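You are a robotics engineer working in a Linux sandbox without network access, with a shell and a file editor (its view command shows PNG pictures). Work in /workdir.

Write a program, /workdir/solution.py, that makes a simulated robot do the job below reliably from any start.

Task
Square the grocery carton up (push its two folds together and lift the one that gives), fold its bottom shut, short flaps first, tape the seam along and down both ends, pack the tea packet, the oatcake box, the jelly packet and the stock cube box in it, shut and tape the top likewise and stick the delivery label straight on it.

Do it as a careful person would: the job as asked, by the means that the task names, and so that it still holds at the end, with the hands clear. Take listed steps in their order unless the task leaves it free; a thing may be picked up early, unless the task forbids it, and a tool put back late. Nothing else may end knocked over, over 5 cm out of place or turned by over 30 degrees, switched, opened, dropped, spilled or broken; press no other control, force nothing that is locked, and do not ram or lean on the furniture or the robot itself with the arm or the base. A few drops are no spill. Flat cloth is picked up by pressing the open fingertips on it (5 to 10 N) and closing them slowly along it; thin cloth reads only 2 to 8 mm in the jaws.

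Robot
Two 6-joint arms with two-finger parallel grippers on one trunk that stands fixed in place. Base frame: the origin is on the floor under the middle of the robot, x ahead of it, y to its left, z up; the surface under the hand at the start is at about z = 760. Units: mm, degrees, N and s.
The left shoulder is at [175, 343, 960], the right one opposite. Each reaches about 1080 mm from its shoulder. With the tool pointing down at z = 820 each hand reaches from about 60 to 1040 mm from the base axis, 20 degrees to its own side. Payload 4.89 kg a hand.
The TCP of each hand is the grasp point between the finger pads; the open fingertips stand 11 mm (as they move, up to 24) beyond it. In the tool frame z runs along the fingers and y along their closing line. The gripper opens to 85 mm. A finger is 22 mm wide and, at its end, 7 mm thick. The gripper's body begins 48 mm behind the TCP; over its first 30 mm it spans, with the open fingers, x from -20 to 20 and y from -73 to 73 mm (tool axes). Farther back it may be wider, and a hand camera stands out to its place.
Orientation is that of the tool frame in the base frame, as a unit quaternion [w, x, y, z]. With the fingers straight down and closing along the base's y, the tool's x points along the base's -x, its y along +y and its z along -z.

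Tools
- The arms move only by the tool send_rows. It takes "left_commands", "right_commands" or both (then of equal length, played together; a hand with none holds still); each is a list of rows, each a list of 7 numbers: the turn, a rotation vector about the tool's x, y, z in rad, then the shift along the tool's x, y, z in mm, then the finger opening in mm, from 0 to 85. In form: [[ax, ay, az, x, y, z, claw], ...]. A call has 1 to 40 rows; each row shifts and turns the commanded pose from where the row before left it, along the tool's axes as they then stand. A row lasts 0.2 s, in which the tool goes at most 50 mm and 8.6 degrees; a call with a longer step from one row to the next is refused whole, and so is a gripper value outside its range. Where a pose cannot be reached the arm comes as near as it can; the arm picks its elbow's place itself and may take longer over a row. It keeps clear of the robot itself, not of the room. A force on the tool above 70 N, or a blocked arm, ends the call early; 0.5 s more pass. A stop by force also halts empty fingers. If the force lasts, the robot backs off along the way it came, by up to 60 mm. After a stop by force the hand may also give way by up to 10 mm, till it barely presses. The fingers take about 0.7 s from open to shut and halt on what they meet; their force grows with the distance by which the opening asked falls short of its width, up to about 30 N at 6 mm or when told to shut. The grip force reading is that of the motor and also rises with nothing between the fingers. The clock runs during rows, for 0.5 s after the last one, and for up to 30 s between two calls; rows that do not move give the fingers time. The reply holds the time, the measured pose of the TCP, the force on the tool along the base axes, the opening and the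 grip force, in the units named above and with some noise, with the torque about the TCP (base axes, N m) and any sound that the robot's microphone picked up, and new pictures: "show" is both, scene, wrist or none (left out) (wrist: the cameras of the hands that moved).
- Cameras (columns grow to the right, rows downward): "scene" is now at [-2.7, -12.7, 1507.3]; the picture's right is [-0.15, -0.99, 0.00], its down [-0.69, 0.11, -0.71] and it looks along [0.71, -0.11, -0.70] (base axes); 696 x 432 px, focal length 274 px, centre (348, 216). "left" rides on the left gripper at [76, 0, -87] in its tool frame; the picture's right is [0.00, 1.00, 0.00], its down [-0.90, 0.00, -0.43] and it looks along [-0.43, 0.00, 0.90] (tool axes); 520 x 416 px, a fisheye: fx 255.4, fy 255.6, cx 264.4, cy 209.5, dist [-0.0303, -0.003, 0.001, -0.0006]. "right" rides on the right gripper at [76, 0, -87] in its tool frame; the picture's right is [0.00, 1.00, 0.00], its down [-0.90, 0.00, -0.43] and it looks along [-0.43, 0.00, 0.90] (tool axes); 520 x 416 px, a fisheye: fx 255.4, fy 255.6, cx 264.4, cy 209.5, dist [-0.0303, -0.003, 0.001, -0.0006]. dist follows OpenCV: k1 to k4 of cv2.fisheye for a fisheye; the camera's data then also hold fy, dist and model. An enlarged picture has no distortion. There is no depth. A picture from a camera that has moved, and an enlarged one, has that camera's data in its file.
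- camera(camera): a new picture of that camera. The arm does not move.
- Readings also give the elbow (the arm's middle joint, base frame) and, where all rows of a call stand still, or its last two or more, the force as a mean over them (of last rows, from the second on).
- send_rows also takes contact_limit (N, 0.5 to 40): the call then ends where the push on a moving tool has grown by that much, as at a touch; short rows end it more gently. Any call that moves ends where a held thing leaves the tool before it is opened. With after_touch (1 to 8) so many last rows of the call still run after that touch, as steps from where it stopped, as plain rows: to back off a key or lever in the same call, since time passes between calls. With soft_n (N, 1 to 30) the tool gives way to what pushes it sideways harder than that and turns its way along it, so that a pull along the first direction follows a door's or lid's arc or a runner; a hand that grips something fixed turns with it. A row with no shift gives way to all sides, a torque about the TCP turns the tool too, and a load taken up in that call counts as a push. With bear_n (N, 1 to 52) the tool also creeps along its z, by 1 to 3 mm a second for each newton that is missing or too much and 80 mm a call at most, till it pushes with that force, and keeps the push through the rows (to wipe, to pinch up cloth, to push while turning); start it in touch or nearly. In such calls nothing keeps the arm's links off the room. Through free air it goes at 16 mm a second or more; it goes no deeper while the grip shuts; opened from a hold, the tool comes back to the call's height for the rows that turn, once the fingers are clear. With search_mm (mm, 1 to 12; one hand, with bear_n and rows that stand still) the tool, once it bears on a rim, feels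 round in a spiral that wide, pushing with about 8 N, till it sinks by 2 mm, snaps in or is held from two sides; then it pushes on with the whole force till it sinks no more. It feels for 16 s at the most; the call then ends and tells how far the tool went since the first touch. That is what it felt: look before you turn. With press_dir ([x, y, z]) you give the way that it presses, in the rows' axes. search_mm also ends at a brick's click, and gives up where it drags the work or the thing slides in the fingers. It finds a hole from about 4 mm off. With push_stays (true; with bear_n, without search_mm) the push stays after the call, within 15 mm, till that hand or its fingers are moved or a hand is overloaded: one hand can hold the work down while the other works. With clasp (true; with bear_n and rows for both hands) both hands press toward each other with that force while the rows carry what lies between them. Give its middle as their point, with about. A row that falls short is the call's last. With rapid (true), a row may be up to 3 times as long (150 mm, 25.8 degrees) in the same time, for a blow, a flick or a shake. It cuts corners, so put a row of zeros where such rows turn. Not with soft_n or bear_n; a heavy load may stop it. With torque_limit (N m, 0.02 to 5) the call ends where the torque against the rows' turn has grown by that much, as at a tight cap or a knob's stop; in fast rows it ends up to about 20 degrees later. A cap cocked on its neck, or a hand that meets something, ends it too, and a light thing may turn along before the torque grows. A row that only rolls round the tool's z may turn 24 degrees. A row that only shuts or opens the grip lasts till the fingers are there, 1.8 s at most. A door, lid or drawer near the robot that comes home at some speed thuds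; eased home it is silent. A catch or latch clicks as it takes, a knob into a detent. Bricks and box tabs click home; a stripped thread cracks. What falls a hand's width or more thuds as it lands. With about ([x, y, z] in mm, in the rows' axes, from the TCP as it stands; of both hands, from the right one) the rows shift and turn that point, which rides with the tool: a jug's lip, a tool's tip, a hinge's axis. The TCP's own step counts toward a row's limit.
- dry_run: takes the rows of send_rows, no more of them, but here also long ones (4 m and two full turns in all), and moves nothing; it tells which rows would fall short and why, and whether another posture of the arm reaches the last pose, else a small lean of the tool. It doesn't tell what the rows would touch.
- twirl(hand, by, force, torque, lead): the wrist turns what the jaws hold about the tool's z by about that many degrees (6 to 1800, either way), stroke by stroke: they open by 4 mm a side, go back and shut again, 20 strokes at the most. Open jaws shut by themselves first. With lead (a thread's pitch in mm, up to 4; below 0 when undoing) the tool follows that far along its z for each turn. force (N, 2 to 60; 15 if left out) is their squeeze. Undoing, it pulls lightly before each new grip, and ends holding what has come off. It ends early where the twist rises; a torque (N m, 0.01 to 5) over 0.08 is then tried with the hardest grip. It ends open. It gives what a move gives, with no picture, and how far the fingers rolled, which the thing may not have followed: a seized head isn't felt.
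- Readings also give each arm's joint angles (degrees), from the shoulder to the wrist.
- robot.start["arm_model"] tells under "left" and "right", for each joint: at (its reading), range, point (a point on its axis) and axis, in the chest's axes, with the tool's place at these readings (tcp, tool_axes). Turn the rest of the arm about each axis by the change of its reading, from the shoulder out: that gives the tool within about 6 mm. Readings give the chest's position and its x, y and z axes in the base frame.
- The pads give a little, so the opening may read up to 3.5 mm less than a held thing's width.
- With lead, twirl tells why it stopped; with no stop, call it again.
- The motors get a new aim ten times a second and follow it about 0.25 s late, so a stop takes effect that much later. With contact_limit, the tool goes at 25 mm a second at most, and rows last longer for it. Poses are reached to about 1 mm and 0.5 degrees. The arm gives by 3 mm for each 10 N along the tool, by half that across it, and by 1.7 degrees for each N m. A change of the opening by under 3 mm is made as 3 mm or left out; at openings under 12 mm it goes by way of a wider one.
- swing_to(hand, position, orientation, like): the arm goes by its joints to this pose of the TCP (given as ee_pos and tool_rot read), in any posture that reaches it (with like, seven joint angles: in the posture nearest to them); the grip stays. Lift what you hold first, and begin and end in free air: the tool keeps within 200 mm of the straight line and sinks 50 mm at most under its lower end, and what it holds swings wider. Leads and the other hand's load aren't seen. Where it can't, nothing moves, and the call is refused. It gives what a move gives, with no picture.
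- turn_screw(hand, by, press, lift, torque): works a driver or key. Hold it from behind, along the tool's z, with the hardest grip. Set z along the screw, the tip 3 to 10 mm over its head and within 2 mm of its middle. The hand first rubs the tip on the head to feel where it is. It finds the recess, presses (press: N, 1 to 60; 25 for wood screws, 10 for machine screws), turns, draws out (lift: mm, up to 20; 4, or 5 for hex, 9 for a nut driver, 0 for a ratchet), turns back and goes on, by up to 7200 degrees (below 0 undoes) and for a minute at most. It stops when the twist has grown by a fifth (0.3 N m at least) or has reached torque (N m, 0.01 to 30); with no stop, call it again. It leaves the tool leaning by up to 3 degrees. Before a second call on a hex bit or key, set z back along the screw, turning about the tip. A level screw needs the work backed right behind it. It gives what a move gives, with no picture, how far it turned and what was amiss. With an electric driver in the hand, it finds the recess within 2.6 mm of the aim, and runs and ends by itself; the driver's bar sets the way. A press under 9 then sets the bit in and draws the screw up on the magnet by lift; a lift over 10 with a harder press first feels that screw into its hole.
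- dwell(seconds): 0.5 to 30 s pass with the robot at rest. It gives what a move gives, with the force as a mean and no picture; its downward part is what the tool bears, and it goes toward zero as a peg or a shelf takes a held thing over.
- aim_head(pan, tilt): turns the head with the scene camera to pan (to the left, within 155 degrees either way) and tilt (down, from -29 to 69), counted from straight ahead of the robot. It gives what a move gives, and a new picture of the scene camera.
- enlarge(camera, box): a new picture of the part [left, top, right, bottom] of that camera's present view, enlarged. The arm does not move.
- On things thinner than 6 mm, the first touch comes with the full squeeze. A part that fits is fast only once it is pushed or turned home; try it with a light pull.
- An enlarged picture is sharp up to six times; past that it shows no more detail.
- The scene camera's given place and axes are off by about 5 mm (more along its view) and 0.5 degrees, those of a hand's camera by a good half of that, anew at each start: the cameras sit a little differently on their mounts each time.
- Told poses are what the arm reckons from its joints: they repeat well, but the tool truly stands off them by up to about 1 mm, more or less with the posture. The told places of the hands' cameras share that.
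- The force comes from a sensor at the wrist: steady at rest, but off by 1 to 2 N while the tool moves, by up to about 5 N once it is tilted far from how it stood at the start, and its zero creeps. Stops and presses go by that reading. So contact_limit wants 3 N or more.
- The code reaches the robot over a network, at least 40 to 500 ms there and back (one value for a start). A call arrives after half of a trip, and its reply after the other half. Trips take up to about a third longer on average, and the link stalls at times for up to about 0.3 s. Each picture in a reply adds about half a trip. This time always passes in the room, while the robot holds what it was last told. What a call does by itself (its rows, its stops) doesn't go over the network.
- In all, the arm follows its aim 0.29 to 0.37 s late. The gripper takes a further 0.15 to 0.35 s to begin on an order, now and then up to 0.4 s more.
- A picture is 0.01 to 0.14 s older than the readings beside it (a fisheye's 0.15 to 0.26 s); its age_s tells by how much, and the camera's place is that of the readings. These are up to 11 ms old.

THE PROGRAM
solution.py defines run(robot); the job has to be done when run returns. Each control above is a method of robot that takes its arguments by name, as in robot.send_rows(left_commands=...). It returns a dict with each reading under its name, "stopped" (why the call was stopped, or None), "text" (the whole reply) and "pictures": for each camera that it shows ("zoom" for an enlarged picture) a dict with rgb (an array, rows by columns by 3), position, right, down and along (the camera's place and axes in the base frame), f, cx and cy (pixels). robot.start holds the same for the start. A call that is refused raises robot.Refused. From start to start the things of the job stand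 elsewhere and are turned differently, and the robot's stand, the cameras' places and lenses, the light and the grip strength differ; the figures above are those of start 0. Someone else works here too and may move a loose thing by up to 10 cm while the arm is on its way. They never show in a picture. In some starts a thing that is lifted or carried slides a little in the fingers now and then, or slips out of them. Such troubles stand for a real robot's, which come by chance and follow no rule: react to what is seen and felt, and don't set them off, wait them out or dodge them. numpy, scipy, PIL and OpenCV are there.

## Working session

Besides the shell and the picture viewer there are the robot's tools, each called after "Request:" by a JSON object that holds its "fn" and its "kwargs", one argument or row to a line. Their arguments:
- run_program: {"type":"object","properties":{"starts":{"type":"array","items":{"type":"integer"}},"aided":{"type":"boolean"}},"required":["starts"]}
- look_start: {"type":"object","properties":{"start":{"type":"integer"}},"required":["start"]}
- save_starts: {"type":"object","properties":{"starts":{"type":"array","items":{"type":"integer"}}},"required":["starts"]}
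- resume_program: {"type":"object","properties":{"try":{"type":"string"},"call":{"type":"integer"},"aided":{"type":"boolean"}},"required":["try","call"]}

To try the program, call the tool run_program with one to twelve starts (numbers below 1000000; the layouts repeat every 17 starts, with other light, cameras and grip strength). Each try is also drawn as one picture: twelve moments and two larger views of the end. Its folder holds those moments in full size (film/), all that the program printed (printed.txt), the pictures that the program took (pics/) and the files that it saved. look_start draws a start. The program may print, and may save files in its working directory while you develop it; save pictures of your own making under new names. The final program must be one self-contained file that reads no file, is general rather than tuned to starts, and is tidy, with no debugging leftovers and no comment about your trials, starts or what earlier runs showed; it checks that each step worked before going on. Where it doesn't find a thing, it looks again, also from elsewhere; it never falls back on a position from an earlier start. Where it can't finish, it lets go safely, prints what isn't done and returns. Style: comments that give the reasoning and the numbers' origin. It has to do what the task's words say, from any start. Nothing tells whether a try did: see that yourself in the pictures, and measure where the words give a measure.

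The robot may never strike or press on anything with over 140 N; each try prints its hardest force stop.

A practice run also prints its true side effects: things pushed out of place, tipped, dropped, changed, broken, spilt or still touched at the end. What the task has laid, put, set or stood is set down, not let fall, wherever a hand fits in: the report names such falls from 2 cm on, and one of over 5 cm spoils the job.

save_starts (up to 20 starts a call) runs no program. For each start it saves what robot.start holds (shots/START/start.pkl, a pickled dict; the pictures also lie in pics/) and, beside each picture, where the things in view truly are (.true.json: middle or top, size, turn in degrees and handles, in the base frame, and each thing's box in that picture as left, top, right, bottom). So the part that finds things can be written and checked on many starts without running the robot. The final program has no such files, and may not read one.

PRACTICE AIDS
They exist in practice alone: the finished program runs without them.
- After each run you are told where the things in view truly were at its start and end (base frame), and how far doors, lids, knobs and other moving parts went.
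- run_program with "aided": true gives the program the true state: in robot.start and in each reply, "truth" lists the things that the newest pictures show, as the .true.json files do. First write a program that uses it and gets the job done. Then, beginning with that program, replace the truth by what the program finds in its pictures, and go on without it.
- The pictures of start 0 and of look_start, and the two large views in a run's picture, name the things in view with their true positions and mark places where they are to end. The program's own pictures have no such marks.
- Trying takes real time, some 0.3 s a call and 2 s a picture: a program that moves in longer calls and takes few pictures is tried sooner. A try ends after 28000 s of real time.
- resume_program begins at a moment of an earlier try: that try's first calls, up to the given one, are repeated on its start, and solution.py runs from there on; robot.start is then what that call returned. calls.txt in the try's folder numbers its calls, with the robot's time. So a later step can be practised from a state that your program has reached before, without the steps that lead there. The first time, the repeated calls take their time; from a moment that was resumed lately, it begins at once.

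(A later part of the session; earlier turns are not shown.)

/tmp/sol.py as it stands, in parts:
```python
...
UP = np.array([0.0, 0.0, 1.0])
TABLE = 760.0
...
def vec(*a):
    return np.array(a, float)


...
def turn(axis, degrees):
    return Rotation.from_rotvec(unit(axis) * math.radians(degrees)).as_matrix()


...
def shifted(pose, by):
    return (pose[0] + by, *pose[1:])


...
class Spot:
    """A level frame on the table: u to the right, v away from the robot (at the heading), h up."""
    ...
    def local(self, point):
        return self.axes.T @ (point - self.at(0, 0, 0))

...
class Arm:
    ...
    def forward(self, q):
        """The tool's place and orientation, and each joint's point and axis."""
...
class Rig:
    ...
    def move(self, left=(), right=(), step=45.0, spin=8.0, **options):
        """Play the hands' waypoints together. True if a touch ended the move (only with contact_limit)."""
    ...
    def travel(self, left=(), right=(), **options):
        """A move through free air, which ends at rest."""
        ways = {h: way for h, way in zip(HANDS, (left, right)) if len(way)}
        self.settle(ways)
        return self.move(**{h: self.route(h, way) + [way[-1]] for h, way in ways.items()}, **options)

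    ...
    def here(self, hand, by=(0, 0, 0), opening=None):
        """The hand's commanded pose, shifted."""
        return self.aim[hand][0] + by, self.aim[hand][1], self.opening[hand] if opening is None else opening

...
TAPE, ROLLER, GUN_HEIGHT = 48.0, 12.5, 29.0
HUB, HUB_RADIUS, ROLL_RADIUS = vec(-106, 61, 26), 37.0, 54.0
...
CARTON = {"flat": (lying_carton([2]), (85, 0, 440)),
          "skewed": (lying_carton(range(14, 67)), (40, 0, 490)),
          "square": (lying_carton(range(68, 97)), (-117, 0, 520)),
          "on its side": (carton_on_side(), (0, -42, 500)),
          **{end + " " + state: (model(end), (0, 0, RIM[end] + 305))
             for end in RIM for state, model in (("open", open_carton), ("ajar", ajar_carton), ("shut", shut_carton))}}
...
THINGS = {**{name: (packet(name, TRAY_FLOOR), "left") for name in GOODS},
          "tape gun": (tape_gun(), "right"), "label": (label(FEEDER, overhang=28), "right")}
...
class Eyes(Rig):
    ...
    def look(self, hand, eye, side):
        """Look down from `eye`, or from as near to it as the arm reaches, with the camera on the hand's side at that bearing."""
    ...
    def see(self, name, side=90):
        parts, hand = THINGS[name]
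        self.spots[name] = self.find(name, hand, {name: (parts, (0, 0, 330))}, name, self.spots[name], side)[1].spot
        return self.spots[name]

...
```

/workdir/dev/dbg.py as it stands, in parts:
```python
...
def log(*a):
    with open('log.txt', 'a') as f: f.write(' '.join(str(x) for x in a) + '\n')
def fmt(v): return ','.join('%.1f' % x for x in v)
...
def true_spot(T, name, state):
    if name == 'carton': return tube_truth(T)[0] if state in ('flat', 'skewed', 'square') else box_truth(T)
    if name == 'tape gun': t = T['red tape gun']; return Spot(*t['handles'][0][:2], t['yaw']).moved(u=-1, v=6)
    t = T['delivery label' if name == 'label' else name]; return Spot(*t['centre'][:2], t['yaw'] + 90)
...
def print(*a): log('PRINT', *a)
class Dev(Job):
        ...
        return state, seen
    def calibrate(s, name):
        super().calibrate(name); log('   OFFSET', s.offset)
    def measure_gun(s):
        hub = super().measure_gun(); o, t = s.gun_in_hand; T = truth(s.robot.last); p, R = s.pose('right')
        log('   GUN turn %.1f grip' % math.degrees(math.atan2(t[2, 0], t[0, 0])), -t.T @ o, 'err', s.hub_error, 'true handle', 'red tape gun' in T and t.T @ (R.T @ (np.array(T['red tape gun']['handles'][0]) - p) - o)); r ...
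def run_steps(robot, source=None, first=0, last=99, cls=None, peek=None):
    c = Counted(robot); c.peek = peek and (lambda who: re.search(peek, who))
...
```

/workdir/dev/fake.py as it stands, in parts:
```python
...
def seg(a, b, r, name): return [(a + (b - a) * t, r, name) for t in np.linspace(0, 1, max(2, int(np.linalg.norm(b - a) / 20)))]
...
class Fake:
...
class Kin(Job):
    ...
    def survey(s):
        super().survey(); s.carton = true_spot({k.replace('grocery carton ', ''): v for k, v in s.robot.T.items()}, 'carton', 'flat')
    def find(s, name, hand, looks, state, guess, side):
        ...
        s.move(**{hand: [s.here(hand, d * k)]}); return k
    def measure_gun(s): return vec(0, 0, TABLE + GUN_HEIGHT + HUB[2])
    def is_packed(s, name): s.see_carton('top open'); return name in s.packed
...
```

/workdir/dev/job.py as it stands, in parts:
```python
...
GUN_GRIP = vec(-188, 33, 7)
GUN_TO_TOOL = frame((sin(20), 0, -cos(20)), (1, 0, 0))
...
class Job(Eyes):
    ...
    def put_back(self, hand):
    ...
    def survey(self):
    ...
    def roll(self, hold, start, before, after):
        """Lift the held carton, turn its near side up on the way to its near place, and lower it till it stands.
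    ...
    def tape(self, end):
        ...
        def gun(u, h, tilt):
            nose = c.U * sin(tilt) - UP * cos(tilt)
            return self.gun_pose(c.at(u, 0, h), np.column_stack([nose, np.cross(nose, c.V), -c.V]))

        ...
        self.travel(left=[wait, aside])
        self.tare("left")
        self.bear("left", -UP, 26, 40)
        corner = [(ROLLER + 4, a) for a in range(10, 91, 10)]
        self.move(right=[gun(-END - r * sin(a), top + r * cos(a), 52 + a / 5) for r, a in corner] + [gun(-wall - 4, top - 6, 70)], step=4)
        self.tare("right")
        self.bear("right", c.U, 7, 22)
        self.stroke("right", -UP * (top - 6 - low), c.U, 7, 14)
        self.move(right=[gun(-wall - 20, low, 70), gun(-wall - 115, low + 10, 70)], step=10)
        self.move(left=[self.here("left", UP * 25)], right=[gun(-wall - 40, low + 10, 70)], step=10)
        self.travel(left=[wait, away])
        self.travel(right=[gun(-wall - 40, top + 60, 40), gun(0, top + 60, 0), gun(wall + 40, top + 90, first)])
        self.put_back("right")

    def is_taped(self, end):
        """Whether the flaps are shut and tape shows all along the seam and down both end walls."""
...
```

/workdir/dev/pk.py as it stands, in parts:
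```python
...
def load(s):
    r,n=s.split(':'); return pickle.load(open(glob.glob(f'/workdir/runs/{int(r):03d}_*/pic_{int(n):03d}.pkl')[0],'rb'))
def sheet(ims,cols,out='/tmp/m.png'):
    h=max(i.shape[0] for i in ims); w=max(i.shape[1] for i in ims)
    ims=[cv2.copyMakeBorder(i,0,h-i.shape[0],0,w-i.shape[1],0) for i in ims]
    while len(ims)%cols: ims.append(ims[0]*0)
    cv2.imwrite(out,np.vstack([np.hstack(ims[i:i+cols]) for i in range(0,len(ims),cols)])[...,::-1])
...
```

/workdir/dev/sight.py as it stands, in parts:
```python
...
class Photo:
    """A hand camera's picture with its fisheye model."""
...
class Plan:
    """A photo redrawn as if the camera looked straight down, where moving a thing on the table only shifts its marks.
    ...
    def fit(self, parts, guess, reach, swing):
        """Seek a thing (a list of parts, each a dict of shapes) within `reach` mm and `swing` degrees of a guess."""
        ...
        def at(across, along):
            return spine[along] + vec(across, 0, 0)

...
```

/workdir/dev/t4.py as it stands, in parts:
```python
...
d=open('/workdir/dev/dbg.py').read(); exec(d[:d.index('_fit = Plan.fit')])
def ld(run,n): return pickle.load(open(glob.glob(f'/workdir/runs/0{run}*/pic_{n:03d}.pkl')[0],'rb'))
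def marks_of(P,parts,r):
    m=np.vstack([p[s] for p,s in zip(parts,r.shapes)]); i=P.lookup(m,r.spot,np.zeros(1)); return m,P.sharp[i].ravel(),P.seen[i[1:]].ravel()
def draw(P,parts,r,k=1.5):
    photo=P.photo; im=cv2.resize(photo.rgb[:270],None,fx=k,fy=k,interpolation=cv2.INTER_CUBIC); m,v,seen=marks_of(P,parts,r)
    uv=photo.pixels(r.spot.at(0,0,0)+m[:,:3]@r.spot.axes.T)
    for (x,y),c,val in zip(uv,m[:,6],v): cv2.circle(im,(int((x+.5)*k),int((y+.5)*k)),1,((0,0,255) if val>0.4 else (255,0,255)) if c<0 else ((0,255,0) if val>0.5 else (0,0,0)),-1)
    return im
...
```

```bash
cd /workdir/dev; awk '/STEP 5/{on=1} /STEP 6/{on=0} on' ../runs/047_start14/log.txt | grep -v "^    fit" | sed -n 83,110p | cut -c1-280; echo; sed -n 1,99p fake.py; sed -n 118,140p fake.py
```

```text
186 t516 withdraw:806 |l 710,109,973 e-14.5,-39.8,-35.4 F-1.8,3.1,-1.5 w50 left hand out of reach, approached as far as the arm can: row 1 (row 1: the arm would meet the other arm; short by 8.0 mm and 0.0 degrees)
PRINT Trouble: an arm could not reach where it had to go
187 t524 see_carton:710<is_taped:1186 |l 632,-46,1158 F0.5,0.0,-0.5 w85
188 t525 see_carton:710<is_taped:1186 |l 632,-46,1158 F0.5,0.1,-0.6 w85
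189 t0 see_carton:710<is_taped:1186 camera bbf=90 bw=91 fbf=90 in [687.0, -4.0, 941.0] y-59.0 lbf=90 lw=89 rbf=90 rtf=0 rw=89
   SEEN carton bottom shut err 1.0,0.1 -0.2
    bare 0 [87. 88. 89. 89.]
190 t530 is_taped:1191 |l 503,173,1013 F0.1,-0.6,-0.1 w85
191 t531 is_taped:1191 |l 504,173,1013 F0.0,-0.6,-0.1 w85
192 t0 is_taped:1191 camera bbf=90 bw=91 fbf=90 in [687.0, -4.0, 941.0] y-59.0 lbf=90 ltf=0 lw=89 rbf=90
    MOVED grocery carton 613.0,-54.0,896.0,-61.0,90.0 -> 613.0,-49.0,896.0,-59.0,90.0
    bare 0 [84. 86. 88. 88.]
193 t538 rest:660<is_taped:1191 |l 559,400,1100 F0.0,-0.2,-0.5 w85
194 t547 is_taped:1191 |r 758,-257,1015 e-2.1,-1.3,1.1 F0.5,0.1,-0.1 w85 heard: thud, thud, thud
195 t548 is_taped:1191 |r 758,-256,1015 e-2.2,-1.2,1.2 F0.5,0.2,0.1 w85
196 t0 is_taped:1191 camera bbf=90 bw=91 fbf=90 ftf=-0 in [687.0, -4.0, 941.0] y-59.0 lbf=90 rbf=90 rtf=0 rw=89
    bare 0 [87. 88. 89. 89.]

import sys, pickle, json, glob, collections
src = ''.join(open('/workdir/dev/' + f).read() for f in ('core.py', 'sizes.py', 'sight.py', 'eyes.py', 'job.py', 'dbg.py')); exec(compile(src, 'sol', 'exec'))
open('/tmp/sol.py', 'w').write(src)
def seg(a, b, r, name): return [(a + (b - a) * t, r, name) for t in np.linspace(0, 1, max(2, int(np.linalg.norm(b - a) / 20)))]
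def body(A, q, op):
    p, R, P, _ = A.forward(q); z = R[:, 2]; wc = p - 242 * z
    lat = unit(P[4] - P[3]); d5 = unit(wc - P[4])
    s = seg(P[2], P[3], 40, 'fore') + seg(P[3] - lat * 15, P[4], 42, 'w1') + seg(P[4] - d5 * 15, wc, 42, 'w2') + seg(wc - z * 15, p - 135 * z, 39, 'w3')
    s += seg(P[2] - lat * 10, P[2] + lat * 135, 60, 'elbow')
    th = 46 * (1 - op / 85); ey, ez = 30.6 + 31.5 * cos(th) + 3.8 * sin(th), -86 + 31.5 * sin(th) - 3.8 * cos(th)
    dy, dz = ey + 6.1 * cos(th) - 47.1 * sin(th), ez + 6.1 * sin(th) + 47.1 * cos(th)
    for sy in (-1, 1):
        for sx in (-1, 1):
            s += [(p + R @ vec(sx * 8, sy * ey, ez), 8, 'knuckle'), (p + R @ vec(sx * 8, sy * dy, dz), 8, 'knuckle'), (p + R @ vec(sx * 8, sy * (dy + ey) / 2, (dz + ez) / 2), 8, 'knuckle'), (p + R @ vec(sx * 12, sy * 35, -90), 8, 'palm')]
        s += [(p + R @ vec(0, sy * (op / 2 + 5), -5), 8, 'finger')]
    for zz in (-98, -110): s += [(p + R @ vec(84, 0, zz), 14, 'cam'), (p + R @ vec(-42, 0, zz), 13, 'block')]
    return s, p, R
def arr(b): return np.array([x[0] for x in b]), np.array([x[1] for x in b], float)
def gap(a, b):
    (Pa, ra), (Pb, rb) = arr(a), arr(b)
    D = np.linalg.norm(Pa[:, None] - Pb[None], axis=2) - ra[:, None] - rb[None]
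    i, j = np.unravel_index(D.argmin(), D.shape); return D[i, j], a[i][2] + '-' + b[j][2]
def boxgap(b, spot, size, h0=0):
    P, r = arr(b); L = (P - spot.at(0, 0, h0 + size[2] / 2)) @ spot.axes
    D = np.linalg.norm(np.maximum(np.abs(L) - np.array(size) / 2, 0), axis=1) - r; i = D.argmin(); return D[i], b[i][2]
def gunbody(o, RG):
    s = seg(o + RG @ vec(-285, 33, 0), o + RG @ vec(-165, 33, 0), 17, 'handle') + [(o + RG @ vec(0, 0, c), 13, 'roller') for c in (-14, 14)]
    return s + [(o + RG @ vec(-106 + 42 * cos(a), 60 + 42 * sin(a), c), 13, 'roll') for a in range(0, 360, 30) for c in (-14, 14)]
class Fake:
    class Refused(Exception): pass
    def __init__(s, n):
        s.start = pickle.load(open(f'/workdir/shots/{n}/start.pkl', 'rb')); s.A = {h: Arm(s.start, h) for h in HANDS}
        s.q = {h: s.A[h].at.copy() for h in HANDS}; s.p = {h: s.A[h].forward(s.q[h])[:2] for h in HANDS}; s.op = dict(left=85, right=85); s.T = {}
        for f in glob.glob(f'/workdir/shots/{n}/pics/*.true.json'):
            for t in json.load(open(f))['things']: s.T[t['name']] = t
        t = s.T['tea packet']['centre']; s.dx = 70 * (t[0] > 680); s.dy = 70 * (t[1] > 290)
        s.T.setdefault('red tape gun', dict(centre=[758, -327], handles=[[664, -344]], yaw=-1))
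        s.bad = collections.OrderedDict(); s.calls = s.rows = 0; s.start = {**s.start, **s.reply()}
    def reply(s, stopped=None):
        r = dict(t=0, stopped=stopped, text='', pictures=dict(left=None, right=None))
        for h in HANDS:
            x, y, z, w = Rotation.from_matrix(s.p[h][1]).as_quat(); q = s.q[h]
            r.update({h + '_ee_pos': s.p[h][0], h + '_tool_rot': [w, x, y, z], h + '_ft_force': [0, 0, 0], h + '_joint angles': [q[0], q[1], 0, *q[2:]]})
            r[h + '_width'] = s.op[h] + 3 * ('pack' in getattr(s, 'who', '')) or (22 if 'gun' in getattr(s, 'who', '') else 3.6)
        return r
    def camera(s, camera): return s.reply()
    def flag(s, kind, val, what=''):
        k = (s.step, s.who, kind)
        if k not in s.bad or val < s.bad[k][0]: s.bad[k] = (val, what)
    def send_rows(s, left_commands=None, right_commands=None, contact_limit=None, **kw):
        s.who = caller(); C = {h: c for h, c in zip(HANDS, (left_commands, right_commands)) if c}; n = len(next(iter(C.values()))); s.calls += 1
        stop = None
        if contact_limit and contact_limit <= 7:
            d = np.linalg.norm(next(iter(C.values()))[0][3:6])
            if n < 40 and 'label' not in s.who: n -= int((8 if 'clasp' in s.who or 'pack' in s.who else 4) / d + 0.5); stop = 'touch'
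        for i in range(n):
            s.rows += 1
            for h, c in C.items():
                r = c[i]; p, R = s.p[h]
                assert np.linalg.norm(r[3:6]) <= 50 and np.linalg.norm(r[:3]) <= math.radians(8.6)
                s.p[h] = p + R @ np.array(r[3:6]), R @ Rotation.from_rotvec(r[:3]).as_matrix(); s.op[h] = r[6]
                q = s.A[h].follow(s.p[h], s.q[h])
                if q is None: s.flag(h + ' UNREACHABLE', -1, fmt(s.p[h][0])); continue
                if np.abs(q - s.q[h]).max() > 25: s.flag(h + ' jump', -np.abs(q - s.q[h]).max(), fmt(q))
                s.q[h] = q; m = np.minimum(q - s.A[h].range[:, 0], s.A[h].range[:, 1] - q)
                if q[2] < 28: s.flag(h + ' elbow', q[2])
                m[2] = 99
                if m.min() < 3: s.flag(h + ' limit', m.min(), fmt(q))
                if min(abs(q[4]), 180 - abs(q[4])) < 20: s.flag(h + ' singular', abs(q[4]))
            if i % 2 and i < n - 1: continue
            g = s.job; B = {}
            for h in HANDS: B[h], p, R = body(s.A[h], s.q[h], s.op[h])
            if g.carries.get('right') == 'tape gun':
                B['right'] = B['right'] + gunbody(p + R @ g.gun_in_hand[0], R @ g.gun_in_hand[1])
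            d, w = gap(B['left'], B['right'])
            if d < 25: s.flag('arms', d, w)
            lab = s.T['delivery label']
            obs = dict(table=(Spot(950 + s.dx, -300 + s.dy, 0), (1400, 800, 40), -40), leaflet=(Spot(1015 + s.dx, -90 + s.dy, 0), (420, 200, 100), 0), leaflet2=(Spot(1040 + s.dx, -90 + s.dy, 0), (420, 200, 265), 0),
                       goods=(Spot(760 + s.dx, 247 + s.dy, 0), (125, 300, 44), 0), feeder=(Spot(lab['centre'][0] + 14, lab['centre'][1], 0), (124, 146, 76), 0))
            t = s.T['red tape gun']
            if g.carries.get('right') != 'tape gun': G = Spot(*t['handles'][0][:2], t['yaw']).moved(u=33, v=236); obs['gun'] = (G.moved(u=-63, v=-106), (100, 70, 58), 0); obs['gun2'] = (G.moved(u=-63, v=-106), (70, 100, 58), 0); obs['handle'] = (Spot(*t['handles'][0][:2], t['yaw']), (24, 130, 46), 0)
            if g.state.startswith(('top', 'bottom')) and not re.search('clasp|roll|slide|stand|tip_', s.who):
                rim = RIM[g.state.split()[0]]
                obs['carton'] = (g.carton, (247, 177, rim), 0)
                if s.step.startswith('pack') or g.state.endswith('open') and 'fold' not in s.who and 'press' not in s.who:
                    del obs['carton']
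                    for k in (-1, 1): obs['end%d' % k] = (g.carton.moved(u=k * 122), (3.5, 177, rim + 86), 0); obs['flank%d' % k] = (g.carton.moved(v=k * 87), (247, 3.5, rim + 86), 0)
            for h in C:
                b = [x for x in B[h] if x[2] not in ('finger', 'roller')]
                for name, o in obs.items():
                    d, w = boxgap(b, *o)
                    if d < 12: s.flag(h + ' ' + name, d, w)
        return s.reply(stop)
class Plan:
    def __init__(s, photo): s.photo = photo
    def fit(s, parts, guess, *a): return Sighting(guess, [0], 1, 1)
def bare_stretch(*a): return 0
def log(*a): pass
import builtins; print = builtins.print
    def pack(s, name): super().pack(name); s.packed.append(name)
    def is_labelled(s): s.see_carton('top shut'); return hasattr(s, 'lab')
    def stick_label(s): super().stick_label(); s.lab = 1
if __name__ == '__main__':
    allbad = collections.OrderedDict()
    for n in [int(a) for a in sys.argv[1:] if a.isdigit()]:
        r = Fake(n); g = Kin(r); r.job = g
        for name, done, work in g.steps():
            r.step = name
            if not g.achieve(done, work): print(n, 'GAVE UP', name, r.who); break
        g.withdraw()
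        print(n, 'calls', r.calls, 'rows', r.rows, 'work', g.work)
        for k, v in r.bad.items():
            k = (k[1], k[2]); e = allbad.setdefault(k, [v[0], v[1], set()]); e[2].add(n)
            if v[0] < e[0]: e[:2] = v
    for k, e in allbad.items(): print('%-42s %-18s %6.0f %s %s' % (*k, e[0], e[1], sorted(e[2])))
```

```bash
cd /workdir/dev; awk '/STEP 9/{on=1} /STEP 10/{on=0} on' ../runs/047_start14/log.txt | sed -n 8,18p | cut -c1-260; echo; grep "    fit" ../runs/047_start5/log.txt | sed -n 9,30p; echo; awk '/STEP 4/{on=1} /STEP 5/{on=0} on' ../runs/047_start9/log.txt | grep "    fit" | grep "bottom open" | cut -c1-80 | head -14; for s in 9 14; do awk '/STEP 5/{on=1} on' ../runs/047_start$s/log.txt | grep -B2 "SEEN\|STEP" | grep "    fit" | awk '{print $2,$3,$(NF-2),$(NF-1)}' | uniq | tr '\n' ';'; echo; done
```

```text
263 t733 see:704<pack:1210 |l 714,251,995 F0.8,-0.5,0.4 w85
264 t734 see:704<pack:1210 |l 714,251,995 F1.2,-0.5,0.3 w85
265 t0 see:704<pack:1210 camera bbf=90 btf=1 bw=91 fbf=90 ftf=0 in [664.0, -1.0, 768.0] y-90.0 ltf=0 lw=89 rtf=0
    fit oatcake box (716.8, 317.4, -2.7 deg) [0.0] q 0.91 1.00 0.0s
   SEEN oatcake box oatcake box err 1.5,0.9 0.3
266 t738 pack:1214 |l 717,329,845 F0.1,0.5,0.3 w68
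267 t740 touch:274<pack:1215 |l 717,330,801 F1.2,-0.2,0.1 w68
268 t742 grip:269<pack:1217 |l 717,330,801 F0.6,0.0,0.5 w49
269 t744 pack:1221 |l 708,330,846 F0.5,0.5,-0.5 w46 stopped in row 6 (left hand): the held thing left the tool
PRINT Trouble: the oatcake box slipped out of the fingers
PRINT Trouble: 85.2 is not a number from 0 to 85

    fit tape gun (670.9, -340.5, -0.6 deg) [0.0] q 0.79 0.82 0.0s
    fit tape gun (673.4, -343.3, -0.6 deg) [0.0] q 0.78 0.82 0.0s
    fit flat (743.6, 81.1, -4.5 deg) [2.0] q 0.58 0.99 0.0s
    fit skewed (763.9, 90.9, -4.1 deg) [22.0] q 0.16 1.00 0.7s
    fit flat (743.1, 79.0, -4.3 deg) [2.0] q 0.61 1.00 0.0s
    fit skewed (759.4, 92.0, -3.9 deg) [22.0] q 0.17 0.99 0.6s
    fit flat (743.6, 74.5, -4.5 deg) [2.0] q 0.59 1.00 0.0s
    fit flat (772.5, -39.3, -5.8 deg) [2.0] q 0.09 1.00 0.0s
    fit skewed (736.5, -11.5, -5.0 deg) [38.0] q 0.59 0.99 0.5s
    fit skewed (736.5, -10.9, -4.8 deg) [37.0] q 0.59 0.99 0.5s
    fit square (713.9, -9.4, -4.6 deg) [73.0] q 0.11 0.83 0.4s
    fit skewed (800.6, -10.3, -6.5 deg) [14.0] q 0.15 0.88 0.5s
    fit square (735.1, -39.5, -4.0 deg) [92.0] q 0.56 0.96 0.4s
    fit square (737.4, -24.7, -4.0 deg) [87.0] q 0.56 0.95 0.4s
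    fit bottom open (728.6, 32.8, -5.1 deg) [0.0] q 0.14 0.84 0.0s
    fit square (690.6, 71.6, 1.0 deg) [85.0] q 0.22 0.91 0.4s
    fit bottom open (680.4, -6.2, 0.0 deg) [0.0] q 0.21 1.00 0.1s
    fit square (676.4, 38.5, 89.7 deg) [91.0] q 0.33 0.76 1.1s
    fit bottom open (665.1, 61.9, -4.8 deg) [0.0] q 0.22 0.67 0.2s
    fit square (792.9, 42.3, -91.0 deg) [77.0] q 0.35 0.76 1.1s
    fit bottom open (761.4, 1.6, -0.8 deg) [0.0] q 0.32 0.75 0.2s
    fit square (678.6, 235.0, 88.8 deg) [77.0] q 0.36 0.56 1.2s

    fit bottom open (721.1, -33.2, 1.3 deg) [0.0] q 0.39 1.00 0.1s
    fit bottom open (747.7, -38.7, 28.2 deg) [0.0] q 0.36 1.00 0.1s
    fit bottom open (745.8, -37.6, 28.0 deg) [0.0] q 0.38 1.00 0.2s
    fit bottom open (747.4, -38.7, 28.0 deg) [0.0] q 0.36 1.00 0.2s
    fit bottom open (746.2, -40.1, 27.3 deg) [0.0] q 0.50 1.00 0.2s
    fit bottom open (748.1, -39.2, 27.8 deg) [0.0] q 0.34 1.00 0.2s
    fit bottom open (709.6, 30.5, 28.0 deg) [0.0] q 0.12 0.92 0.2s
    fit bottom open (739.6, -81.8, 117.1 deg) [0.0] q 0.12 0.86 0.3s
    fit bottom open (748.0, -38.7, 28.0 deg) [0.0] q 0.36 1.00 0.1s
    fit bottom open (746.0, -37.6, 28.0 deg) [0.0] q 0.37 1.00 0.2s
    fit bottom open (747.9, -38.4, 28.0 deg) [0.0] q 0.35 1.00 0.2s
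    fit bottom open (746.0, -40.3, 27.3 deg) [0.0] q 0.50 1.00 0.2s
    fit bottom open (748.0, -39.2, 27.8 deg) [0.0] q 0.35 1.00 0.2s
    fit bottom open (709.5, 30.9, 28.0 deg) [0.0] q 0.13 0.90 0.2s
bottom ajar 0.55 1.00;bottom shut 0.16 1.00;tape gun 0.81 0.80;bottom ajar 0.28 1.00;bottom shut 0.54 1.00;bottom shut 0.59 1.00;on its 0.19 1.00;bottom shut 0.59 1.00;bottom shut 0.11 1.00;on its 0.61 1.00;on its 0.60 1.00;top open 0.13 1.00;on its 0.27 1.00;top open 0.47 1.00;top open 0.48 1.00;tea packet 0.87 1.00;top open 0.49 1.00;is_packed (725.6, 0.86 1.00;top open 0.47 1.00;oatcake box 0.89 1.00;top open 0.46 1.00;is_packed (725.9, 0.85 1.00;top open 0.47 1.00;jelly packet 0.88 1.00;top open 0.49 1.00;is_packed (722.8, 0.79 0.90;top open 0.51 1.00;stock cube 0.80 1.00;top open 0.49 1.00;is_packed (722.9, 0.77 0.66;top open 0.50 1.00;top ajar 0.17 0.93;top open 0.47 1.00;top open 0.13 0.77;top ajar 0.59 1.00;top shut 0.20 1.00;tape gun 0.80 0.79;top ajar 0.30 1.00;top shut 0.61 1.00;top shut 0.62 1.00;label (812.4, 0.82 1.00;top shut 0.52 0.83;
bottom ajar 0.59 1.00;bottom shut 0.17 1.00;tape gun 0.81 0.80;bottom ajar 0.31 1.00;bottom shut 0.61 0.97;bottom shut 0.60 0.99;on its 0.19 0.95;bottom shut 0.62 1.00;bottom shut 0.10 1.00;on its 0.66 1.00;on its 0.65 1.00;top open 0.17 1.00;on its 0.22 1.00;top open 0.53 1.00;tea packet 0.90 1.00;top open 0.52 1.00;is_packed (665.6, 0.88 1.00;top open 0.54 1.00;oatcake box 0.91 1.00;top open 0.52 1.00;oatcake box 0.91 1.00;top open 0.52 1.00;is_packed (665.2, 0.88 1.00;top open 0.52 1.00;jelly packet 0.92 1.00;top open 0.55 1.00;is_packed (666.9, 0.83 0.94;top open 0.54 1.00;stock cube 0.89 1.00;top open 0.53 1.00;is_packed (666.9, 0.84 0.89;top open 0.52 1.00;top ajar 0.19 0.92;top open 0.53 1.00;top open 0.10 0.81;top ajar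 0.60 1.00;top shut 0.23 1.00;
```

```bash
cd /workdir/dev; grep -n camera ../runs/047_start5/log.txt | cut -c1-130 | sed -n 10,15p; cat > t6.py <<'E'
from t4 import *
ims=[]
for s in sys.argv[1:]:
    run,n,state=s.split(':'); d=ld(run,int(n)); ph=Photo(d['pic'],Rotation.from_quat(np.roll(d['now']['left_tool_rot'],-1)).apply(d['state']['offset']['left'])); P=Plan(ph); t=true_spot(d['truth'],'carton',state); parts=CARTON[state][0]
    r=P.fit(parts,t,60,10); print(s,fmt(t.local(r.spot.at(0,0,0))[:2]),r.shapes,r[2:]); ims.append(draw(P,parts,r,2.4)[:,220:1060])
sheet(ims,2)
E
grep camera ../runs/047_start9/log.txt | cut -c1-100 | sed -n 13,16p
```

```text
77:52 t0 see_carton:710 camera bbf=0 btf=0 bw=145 fbf=0 in [692.0, -6.0, 848.0] y-95.0 lbf=0 ltf=0 lw=35 rbf=0 rw=35
84:55 t0 see_carton:710 camera bbf=0 btf=0 bw=145 fbf=0 in [692.0, -6.0, 848.0] y-95.0 lbf=0 ltf=0 lw=35 rbf=0 rw=35
101:69 t0 see_carton:710 camera bbf=0 btf=0 bw=98 in [693.0, -3.0, 849.0] y-94.0 lbf=0 ltf=0 lw=82 rbf=0 rw=82
108:72 t0 see_carton:710 camera bbf=0 btf=0 bw=98 in [693.0, -3.0, 849.0] y-94.0 lbf=0 ltf=0 lw=82 rbf=0 rw=82
125:86 t0 see_carton:710 camera bbf=0 bw=90 fbf=1 ftf=1 in [677.0, -3.0, 941.0] y-90.0 lbf=-0 lw=90 rbf=-0 rtf=-0 rw=90
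131:89 t0 see_carton:710 camera bbf=0 bw=90 fbf=1 ftf=1 in [677.0, -3.0, 941.0] y-90.0 lbf=-0 lw=90 rbf=-0 rw=90
77 t0 see_carton:710 camera bbf=0 bw=92 fbf=-0 ftf=0 in [720.0, -30.0, 941.0] y-88.0 lbf=0 ltf=0 lw=
80 t0 see_carton:710 camera bbf=0 bw=92 fbf=-0 ftf=0 in [720.0, -30.0, 941.0] y-88.0 lbf=0 ltf=0 lw=
91 t0 see_carton:710<slide_to:1017 camera bbf=0 bw=91 fbf=-0 ftf=0 in [745.0, -37.0, 941.0] y-61.0 l
94 t0 see_carton:710<slide_to:1017 camera bbf=0 bw=91 fbf=-0 ftf=0 in [745.0, -37.0, 941.0] y-61.0 l
```

```bash
cd /workdir/dev; python3 t6.py 47_start5:69:square "47_start5:86:bottom open" 47_start9:60:square "47_start9:91:bottom open"
```

```text
47_start5:69:square 33.6,0.1 [92] (np.float32(0.5587711), np.float32(0.9647843))
47_start5:86:bottom open -3.0,0.3 [0] (np.float32(0.24372983), np.float32(1.0))
47_start9:60:square -2.2,0.2 [81] (np.float32(0.5710703), np.float32(0.9845436))
47_start9:91:bottom open 1.8,1.5 [0] (np.float32(0.35794738), np.float32(1.0))
```

View /tmp/m.png

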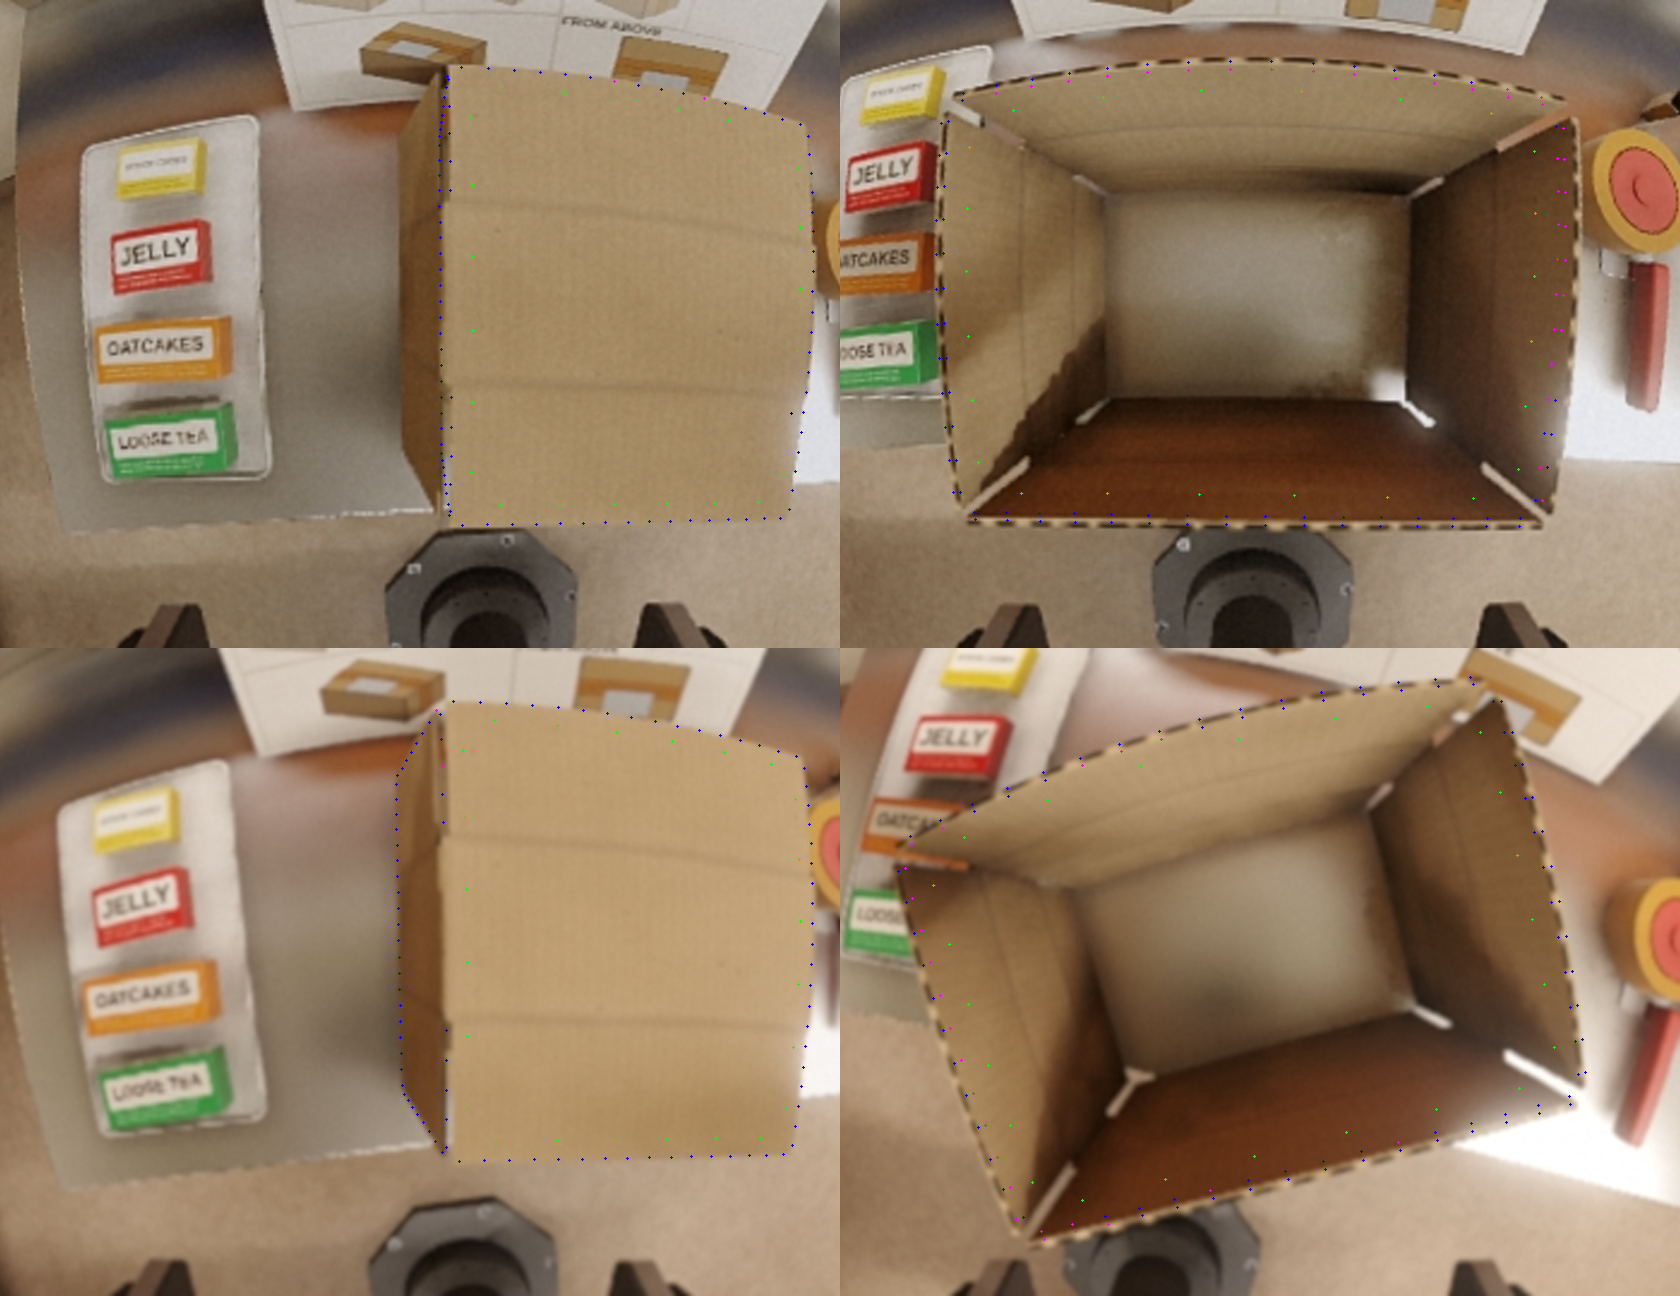

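```bash
cd /workdir/dev; cat > t7.py <<'E'
from t4 import *
def seen_list(run):
    L=[];n=0
    for l in open(glob.glob(f'/workdir/runs/0{run}*/log.txt')[0]):
        m=re.match(r'(\d+) t0 .*camera',l)
        if m: n=int(m[1])
        m=re.match(r'\s+SEEN carton (.*) err',l)
        if m: L.append((n,m[1]))
    return L
def photo(d,dz=0,hand='left'): return Photo(d['pic'],Rotation.from_quat(np.roll(d['now'][hand+'_tool_rot'],-1)).apply(d['state']['offset'][hand])+UP*dz)
def score(P,parts,r):
    m,v,seen=marks_of(P,parts,r); return v[(m[:,6]<0)&seen].mean()
if __name__=='__main__':
  for run in ('47_start5','47_start9','47_start14','46_start2'):
    L=list({s:n for n,s in seen_list(run)}.items())+([('bottom open',86)] if run=='47_start5' else []); line=run
    for state,n in L:
        if state in ('square','skewed','on its side') or 'ajar' in state: continue
        d=ld(run,n); t=true_spot(d['truth'],'carton',state); parts=CARTON[state][0]; P=Plan(photo(d)); e0=P.eye.copy(); res=[]
        for dz in range(-14,15,2):
            P.eye=e0+UP*dz; r=P.fit(parts,t,8,2); res.append((score(P,parts,r),dz,r))
        _,dz,r=max(res,key=lambda x:x[0]); line+=' | %s dz %d q %.2f err %s %.1f'%(state,dz,r.edges,fmt(t.local(r.spot.at(0,0,0))[:2]),r.spot.heading-t.heading)
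    print(line)
E
python3 t7.py
```

```text
47_start5 | flat dz -6 q 0.68 err -1.6,0.4 0.3 | bottom open dz -6 q 0.57 err -0.0,1.1 0.4
47_start9 | flat dz -2 q 0.68 err -4.5,1.6 -0.3 | bottom open dz -4 q 0.54 err 0.4,0.7 -0.6 | bottom shut dz -2 q 0.60 err -1.1,0.4 -0.5 | top open dz -2 q 0.50 err 0.0,0.6 -0.2 | top shut dz -2 q 0.52 err -0.8,0.9 -0.3
47_start14 | flat dz 0 q 0.67 err 2.1,1.6 0.2 | bottom open dz -4 q 0.56 err 2.2,0.0 0.0 | bottom shut dz 0 q 0.63 err 1.2,0.4 -0.5 | top open dz -2 q 0.55 err 2.8,0.7 0.2
46_start2 | flat dz 2 q 0.63 err 3.4,-0.6 -0.5 | bottom open dz 0 q 0.54 err 1.9,-0.1 -0.6
```

```bash
cd /workdir/dev; python3 - <<'E'
s=open('fake.py').read()
s=s.replace("    th = 46 *","    s += seg(P[1] + lat * 135, P[2] + lat * 135, 48, 'upper') + seg(P[1], P[1] + lat * 150, 62, 'shoulder')\n    th = 46 *")
s=s.replace("    def measure_gun(s): return vec(0, 0, TABLE + GUN_HEIGHT + HUB[2])","""    def calibrate(s, name):
        spot = s.see(name)
        for side, v in ((90, 120), (90, -120), (-90, 0)): s.look(THINGS[name][1], spot.at(0, v, 330), side)
    def measure_gun(s):
        t = GUN_TO_TOOL.T @ turn((0, 1, 0), float(os.environ.get('TILT', 0))); s.gun_in_hand = -t @ GUN_GRIP, t
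        return vec(0, 0, TABLE + GUN_HEIGHT + HUB[2])""")
open('fake.py','w').write(s)
E
for t in 0 5 -5; do TILT=$t python3 fake.py 14 | grep "arms\|limit\|UNRE"; done; python3 - <<'E'
import sys; sys.argv=['x']; exec(open('/workdir/dev/fake.py').read().split("if __name__")[0])
r=Fake(14); A=r.A['left']; p,R,P,ax=A.forward(A.at); print(P, ax.round(2), A.range)
E
```

```text
tape:1174<<module>:133                     arms                   15 upper-w3 [14]
tape:1181<<module>:133                     arms                   20 knuckle-handle [14]
tape:1174<<module>:133                     arms                    4 upper-w3 [14]
tape:1181<<module>:133                     arms                   20 knuckle-handle [14]
tape:1181<<module>:133                     arms                   20 knuckle-handle [14]
[[  60.2  420.1  959.9]
 [  94.5  286.4  959.9]
 [ 180.4  443.7 1366.9]
 [ 542.7  536.8 1249.7]
 [ 574.2  413.7 1249.7]
 [ 671.1  438.5 1149.7]] [[ 0.   0.  -1. ]
 [-0.2  1.   0. ]
 [-0.2  1.   0. ]
 [ 0.2 -1.   0. ]
 [ 1.   0.2 -0. ]
 [-0.   0.   1. ]] [[-170.  170.]
 [ -95.  112.]
 [   2.  164.]
 [ -66.  273.]
 [-170.  170.]
 [-175.  175.]]
```

```bash
cd /workdir/dev; sed -i "s/seg(P\[1\] + lat \* 135, P\[2\] + lat \* 135, 48, 'upper') + seg(P\[1\], P\[1\] + lat \* 150, 62, 'shoulder')/seg(P[1], P[2] + lat * 135, 48, 'upper') + seg(P[0], P[1], 62, 'shoulder')/; s/if d < 25: s.flag('arms'/if d < float(os.environ.get('GAP', 25)): s.flag('arms'/" fake.py; for t in 0 5 ; do GAP=70 TILT=$t python3 fake.py 14 | grep "arms\|limit\|UNRE"; echo; done; python3 - <<'E'
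import sys; sys.argv=['x']; exec(open('/workdir/dev/fake.py').read().split("if __name__")[0])
for n in range(17):
    r=Fake(n); print(n, r.A['left'].point[0], r.A['right'].point[0], r.start['chest position'], end='; ')
d=pickle.load(open('/workdir/runs/047_start14/pic_189.pkl','rb'))['now']; print(); print(d['right_joint angles'], d['right_ee_pos'], d['right_elbow'])
r=Fake(14); q=np.array(d['right_joint angles'])[r.A['right'].live]; print(r.A['right'].forward(q)[2])
E
```

```text
fold_flaps:1069<<module>:133               arms                   39 knuckle-knuckle [14]
fold_flaps:1071<<module>:133               arms                   37 knuckle-w3 [14]
fold_flaps:1077<<module>:133               arms                   58 knuckle-knuckle [14]
fold_flaps:1078<<module>:133               arms                   67 knuckle-knuckle [14]
tape:1169<<module>:133                     arms                   50 knuckle-handle [14]
tape:1170<<module>:133                     arms                   34 knuckle-roll [14]
tare:280<tape:1171                         arms                   34 knuckle-roll [14]
bear:116<tape:1172                         arms                   35 knuckle-roll [14]
tape:1174<<module>:133                     arms                   36 knuckle-roll [14]
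tare:280<tape:1175                         arms                   37 knuckle-roll [14]
bear:116<tape:1176                         arms                   35 knuckle-roll [14]
bear:116<stroke:305                        arms                   35 knuckle-roll [14]
stroke:307<tape:1177                       arms                   35 knuckle-roll [14]
bear:116<stroke:308                        arms                   35 knuckle-roll [14]
tape:1178<<module>:133                     arms                   15 upper-w3 [14]
tape:1179<<module>:133                     arms                   16 upper-w3 [14]
tape:1180<<module>:133                     arms                   47 upper-w3 [14]
tape:1181<<module>:133                     arms                   20 knuckle-handle [14]
stroke:307<stick_label:1282                arms                   42 knuckle-knuckle [14]
stick_label:1283<stick_label:126           arms                   43 knuckle-knuckle [14]

fold_flaps:1069<<module>:133               arms                   39 knuckle-knuckle [14]
fold_flaps:1071<<module>:133               arms                   37 knuckle-w3 [14]
fold_flaps:1077<<module>:133               arms                   58 knuckle-knuckle [14]
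fold_flaps:1078<<module>:133               arms                   67 knuckle-knuckle [14]
tape:1169<<module>:133                     arms                   50 knuckle-handle [14]
tape:1170<<module>:133                     arms                   34 knuckle-roll [14]
tare:280<tape:1171                         arms                   34 knuckle-roll [14]
bear:116<tape:1172                         arms                   35 knuckle-roll [14]
tape:1174<<module>:133                     arms                   22 upper-w3 [14]
tare:280<tape:1175                         arms                   33 upper-w3 [14]
bear:116<tape:1176                         arms                   35 knuckle-roll [14]
bear:116<stroke:305                        arms                   35 knuckle-roll [14]
stroke:307<tape:1177                       arms                   35 knuckle-roll [14]
bear:116<stroke:308                        arms                   35 knuckle-roll [14]
tape:1178<<module>:133                     arms                   19 upper-w3 [14]
tape:1179<<module>:133                     arms                   19 upper-w3 [14]
tape:1180<<module>:133                     arms                   37 upper-w3 [14]
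tape:1181<<module>:133                     arms                   20 knuckle-handle [14]
stroke:307<stick_label:1282                arms                   42 knuckle-knuckle [14]
stick_label:1283<stick_label:126           arms                   43 knuckle-knuckle [14]

0 [ 59.8 420.1 960.1] [  59.8 -419.9  960.1] [-0.2, 0.1, 960.1]; 1 [ 60. 420. 960.] [  60. -420.  960.] [0.0, 0.0, 960.0]; 2 [ 60.2 420.1 960.1] [  60.2 -419.9  960.1] [0.2, 0.1, 960.1]; 3 [ 59.9 420.2 960. ] [  59.9 -419.8  960. ] [-0.1, 0.2, 960.0]; 4 [ 60.2 420.  960.1] [  60.2 -420.   960.1] [0.2, -0.0, 960.1]; 5 [ 60.  419.9 960.1] [  60.  -420.1  960.1] [0.0, -0.1, 960.1]; 6 [ 59.9 420.  960.1] [  59.9 -420.   960.1] [-0.1, 0.0, 960.1]; 7 [ 60.  419.9 959.8] [  60.  -420.1  959.8] [-0.0, -0.1, 959.8]; 8 [ 60.  419.9 959.9] [  60.  -420.1  959.9] [0.0, -0.1, 959.9]; 9 [ 59.9 419.9 960.1] [  59.9 -420.1  960.1] [-0.1, -0.1, 960.1]; 10 [ 60. 420. 960.] [  60. -420.  960.] [-0.0, -0.0, 960.0]; 11 [ 59.9 419.8 959.8] [  59.9 -420.2  959.8] [-0.1, -0.2, 959.8]; 12 [ 60.  420.2 960.1] [  60.  -419.8  960.1] [0.0, 0.2, 960.1]; 13 [ 60.1 420.  960.1] [  60.1 -420.   960.1] [0.1, 0.0, 960.1]; 14 [ 60.2 420.1 959.9] [  60.2 -419.9  959.9] [0.2, 0.1, 959.9]; 15 [ 60.1 419.9 959.9] [  60.1 -420.1  959.9] [0.1, -0.1, 959.9]; 16 [ 60.  420.  959.8] [  60.  -420.   959.8] [-0.0, 0.0, 959.8]; 
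[65.1, 63.4, 0.0, 58.5, 196.5, 148.1, -58.4] [488.5, 332.0, 1005.9] [213.9, -73.2, 1151.0]
[[  60.2 -419.9  959.9]
 [ -65.  -361.8  959.9]
 [ 213.8  -72.2 1150.3]
 [ 353.9  229.7  943.1]
 [ 238.8  283.1  943.1]
 [ 348.4  317.8 1025.5]]
```

```bash
cd /workdir/dev; python3 - <<'E'
s=open('job.py').read()
old=s[s.index('        self.move(right=[gun(-wall - 20, low, 70)'):s.index('        self.put_back("right")\n\n    def is_taped')]
new='''        # The tape parts on the blade once it is drawn out by 100 mm; aslant, so that the wrist keeps off the left arm.
        self.move(right=[gun(-wall - 20, low, 70), shifted(gun(-wall - 95, low + 10, 70), c.V * 70)], step=10)
        self.move(left=[self.here("left", UP * 25)], right=[shifted(gun(-wall - 50, low + 10, 70), c.V * 20)], step=10)
        self.travel(left=[wait, away])
        self.travel(right=[gun(-wall - 40, top + 60, 40), gun(0, top + 60, 0), gun(wall + 40, top + 90, first)])
'''
s=s.replace(old,new); open('job.py','w').write(s)
s=open('fake.py').read()
s=s.replace("        super().survey(); s.carton","        super().survey(); w = [float(x) for x in os.environ.get('WORK', '0,0,0').split(',')]; s.work = Spot(s.work.x + w[0], s.work.y + w[1], s.work.heading + w[2]); s.carton")
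open('fake.py','w').write(s)
E
run(){ echo "== $1 tilt $2 layout $3"; WORK=$1 GAP=45 TILT=$2 python3 fake.py $3 | grep -v "look short\|elbow  \|open_tube\|knuckle-roll\|knuckle-knuckle\|knuckle-w3\|put_back\|take_gun.*table" | sed 's/<<module>:133//; s/  */ /g'; }
(run 0,0,0 8 14; run 0,-29,0 8 14; run 20,-29,0 8 14) > /tmp/a & (run 0,0,0 8 0; run 0,-29,-4 8 14;  run 0,0,0 8 7) > /tmp/b; wait; cat /tmp/a /tmp/b
```

```text
== 0,0,0 tilt 8 layout 14
14 calls 390 rows 4832 work (690.5, -8.6, 28.0 deg)
take_gun:1120<tape:1136 right feeder 8 knuckle [14]
grip:269<take_gun:1122 right handle 11 knuckle [14]
tape:1174 arms 13 upper-w3 [14]
tare:280<tape:1175 arms 27 upper-w3 [14]
bear:116<tape:1176 arms 31 upper-w3 [14]
bear:116<stroke:305 arms 31 upper-w3 [14]
stroke:307<tape:1177 arms 33 upper-w3 [14]
tape:1180 arms 45 upper-w3 [14]
tape:1181 arms 30 finger-roll [14]
tape:1182 arms 17 knuckle-handle [14]
== 0,-29,0 tilt 8 layout 14
14 calls 390 rows 4838 work (690.5, -37.6, 28.0 deg)
take_gun:1120<tape:1136 right feeder 8 knuckle [14]
grip:269<take_gun:1122 right handle 11 knuckle [14]
tape:1174 arms 26 upper-w3 [14]
tare:280<tape:1175 arms 36 upper-w3 [14]
tape:1180 arms 45 upper-w3 [14]
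tape:1181 arms 31 finger-roll [14]
tape:1182 arms 32 knuckle-handle [14]
== 20,-29,0 tilt 8 layout 14
14 calls 390 rows 4856 work (710.5, -37.6, 28.0 deg)
take_gun:1120<tape:1136 right feeder 8 knuckle [14]
grip:269<take_gun:1122 right handle 11 knuckle [14]
tape:1174 arms 27 upper-w3 [14]
tape:1181 arms 30 finger-roll [14]
tape:1182 arms 23 knuckle-handle [14]
== 0,0,0 tilt 8 layout 0
0 calls 397 rows 4948 work (693.5, -37.4, 28.0 deg)
grip:269<take_gun:1122 right handle 12 knuckle [0]
tape:1174 arms 26 upper-w3 [0]
tare:280<tape:1175 arms 36 upper-w3 [0]
tape:1181 arms 31 finger-roll [0]
tape:1182 arms 30 knuckle-handle [0]
== 0,-29,-4 tilt 8 layout 14
14 calls 390 rows 4832 work (690.5, -37.6, 24.0 deg)
take_gun:1120<tape:1136 right feeder 8 knuckle [14]
grip:269<take_gun:1122 right handle 11 knuckle [14]
bear:116<tape:1172 arms 33 upper-w3 [14]
tape:1174 arms 9 upper-w3 [14]
tare:280<tape:1175 arms 29 upper-w3 [14]
bear:116<tape:1176 arms 33 upper-w3 [14]
bear:116<stroke:305 arms 33 upper-w3 [14]
tape:1181 arms 29 finger-roll [14]
tape:1182 arms 15 knuckle-handle [14]
== 0,0,0 tilt 8 layout 7
7 calls 390 rows 4870 work (748.0, -37.0, 28.0 deg)
grip:269<take_gun:1122 right handle 12 knuckle [7]
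tape:1174 arms 23 upper-w3 [7]
tape:1181 arms 27 finger-roll [7]
tape:1182 arms 21 knuckle-handle [7]
```

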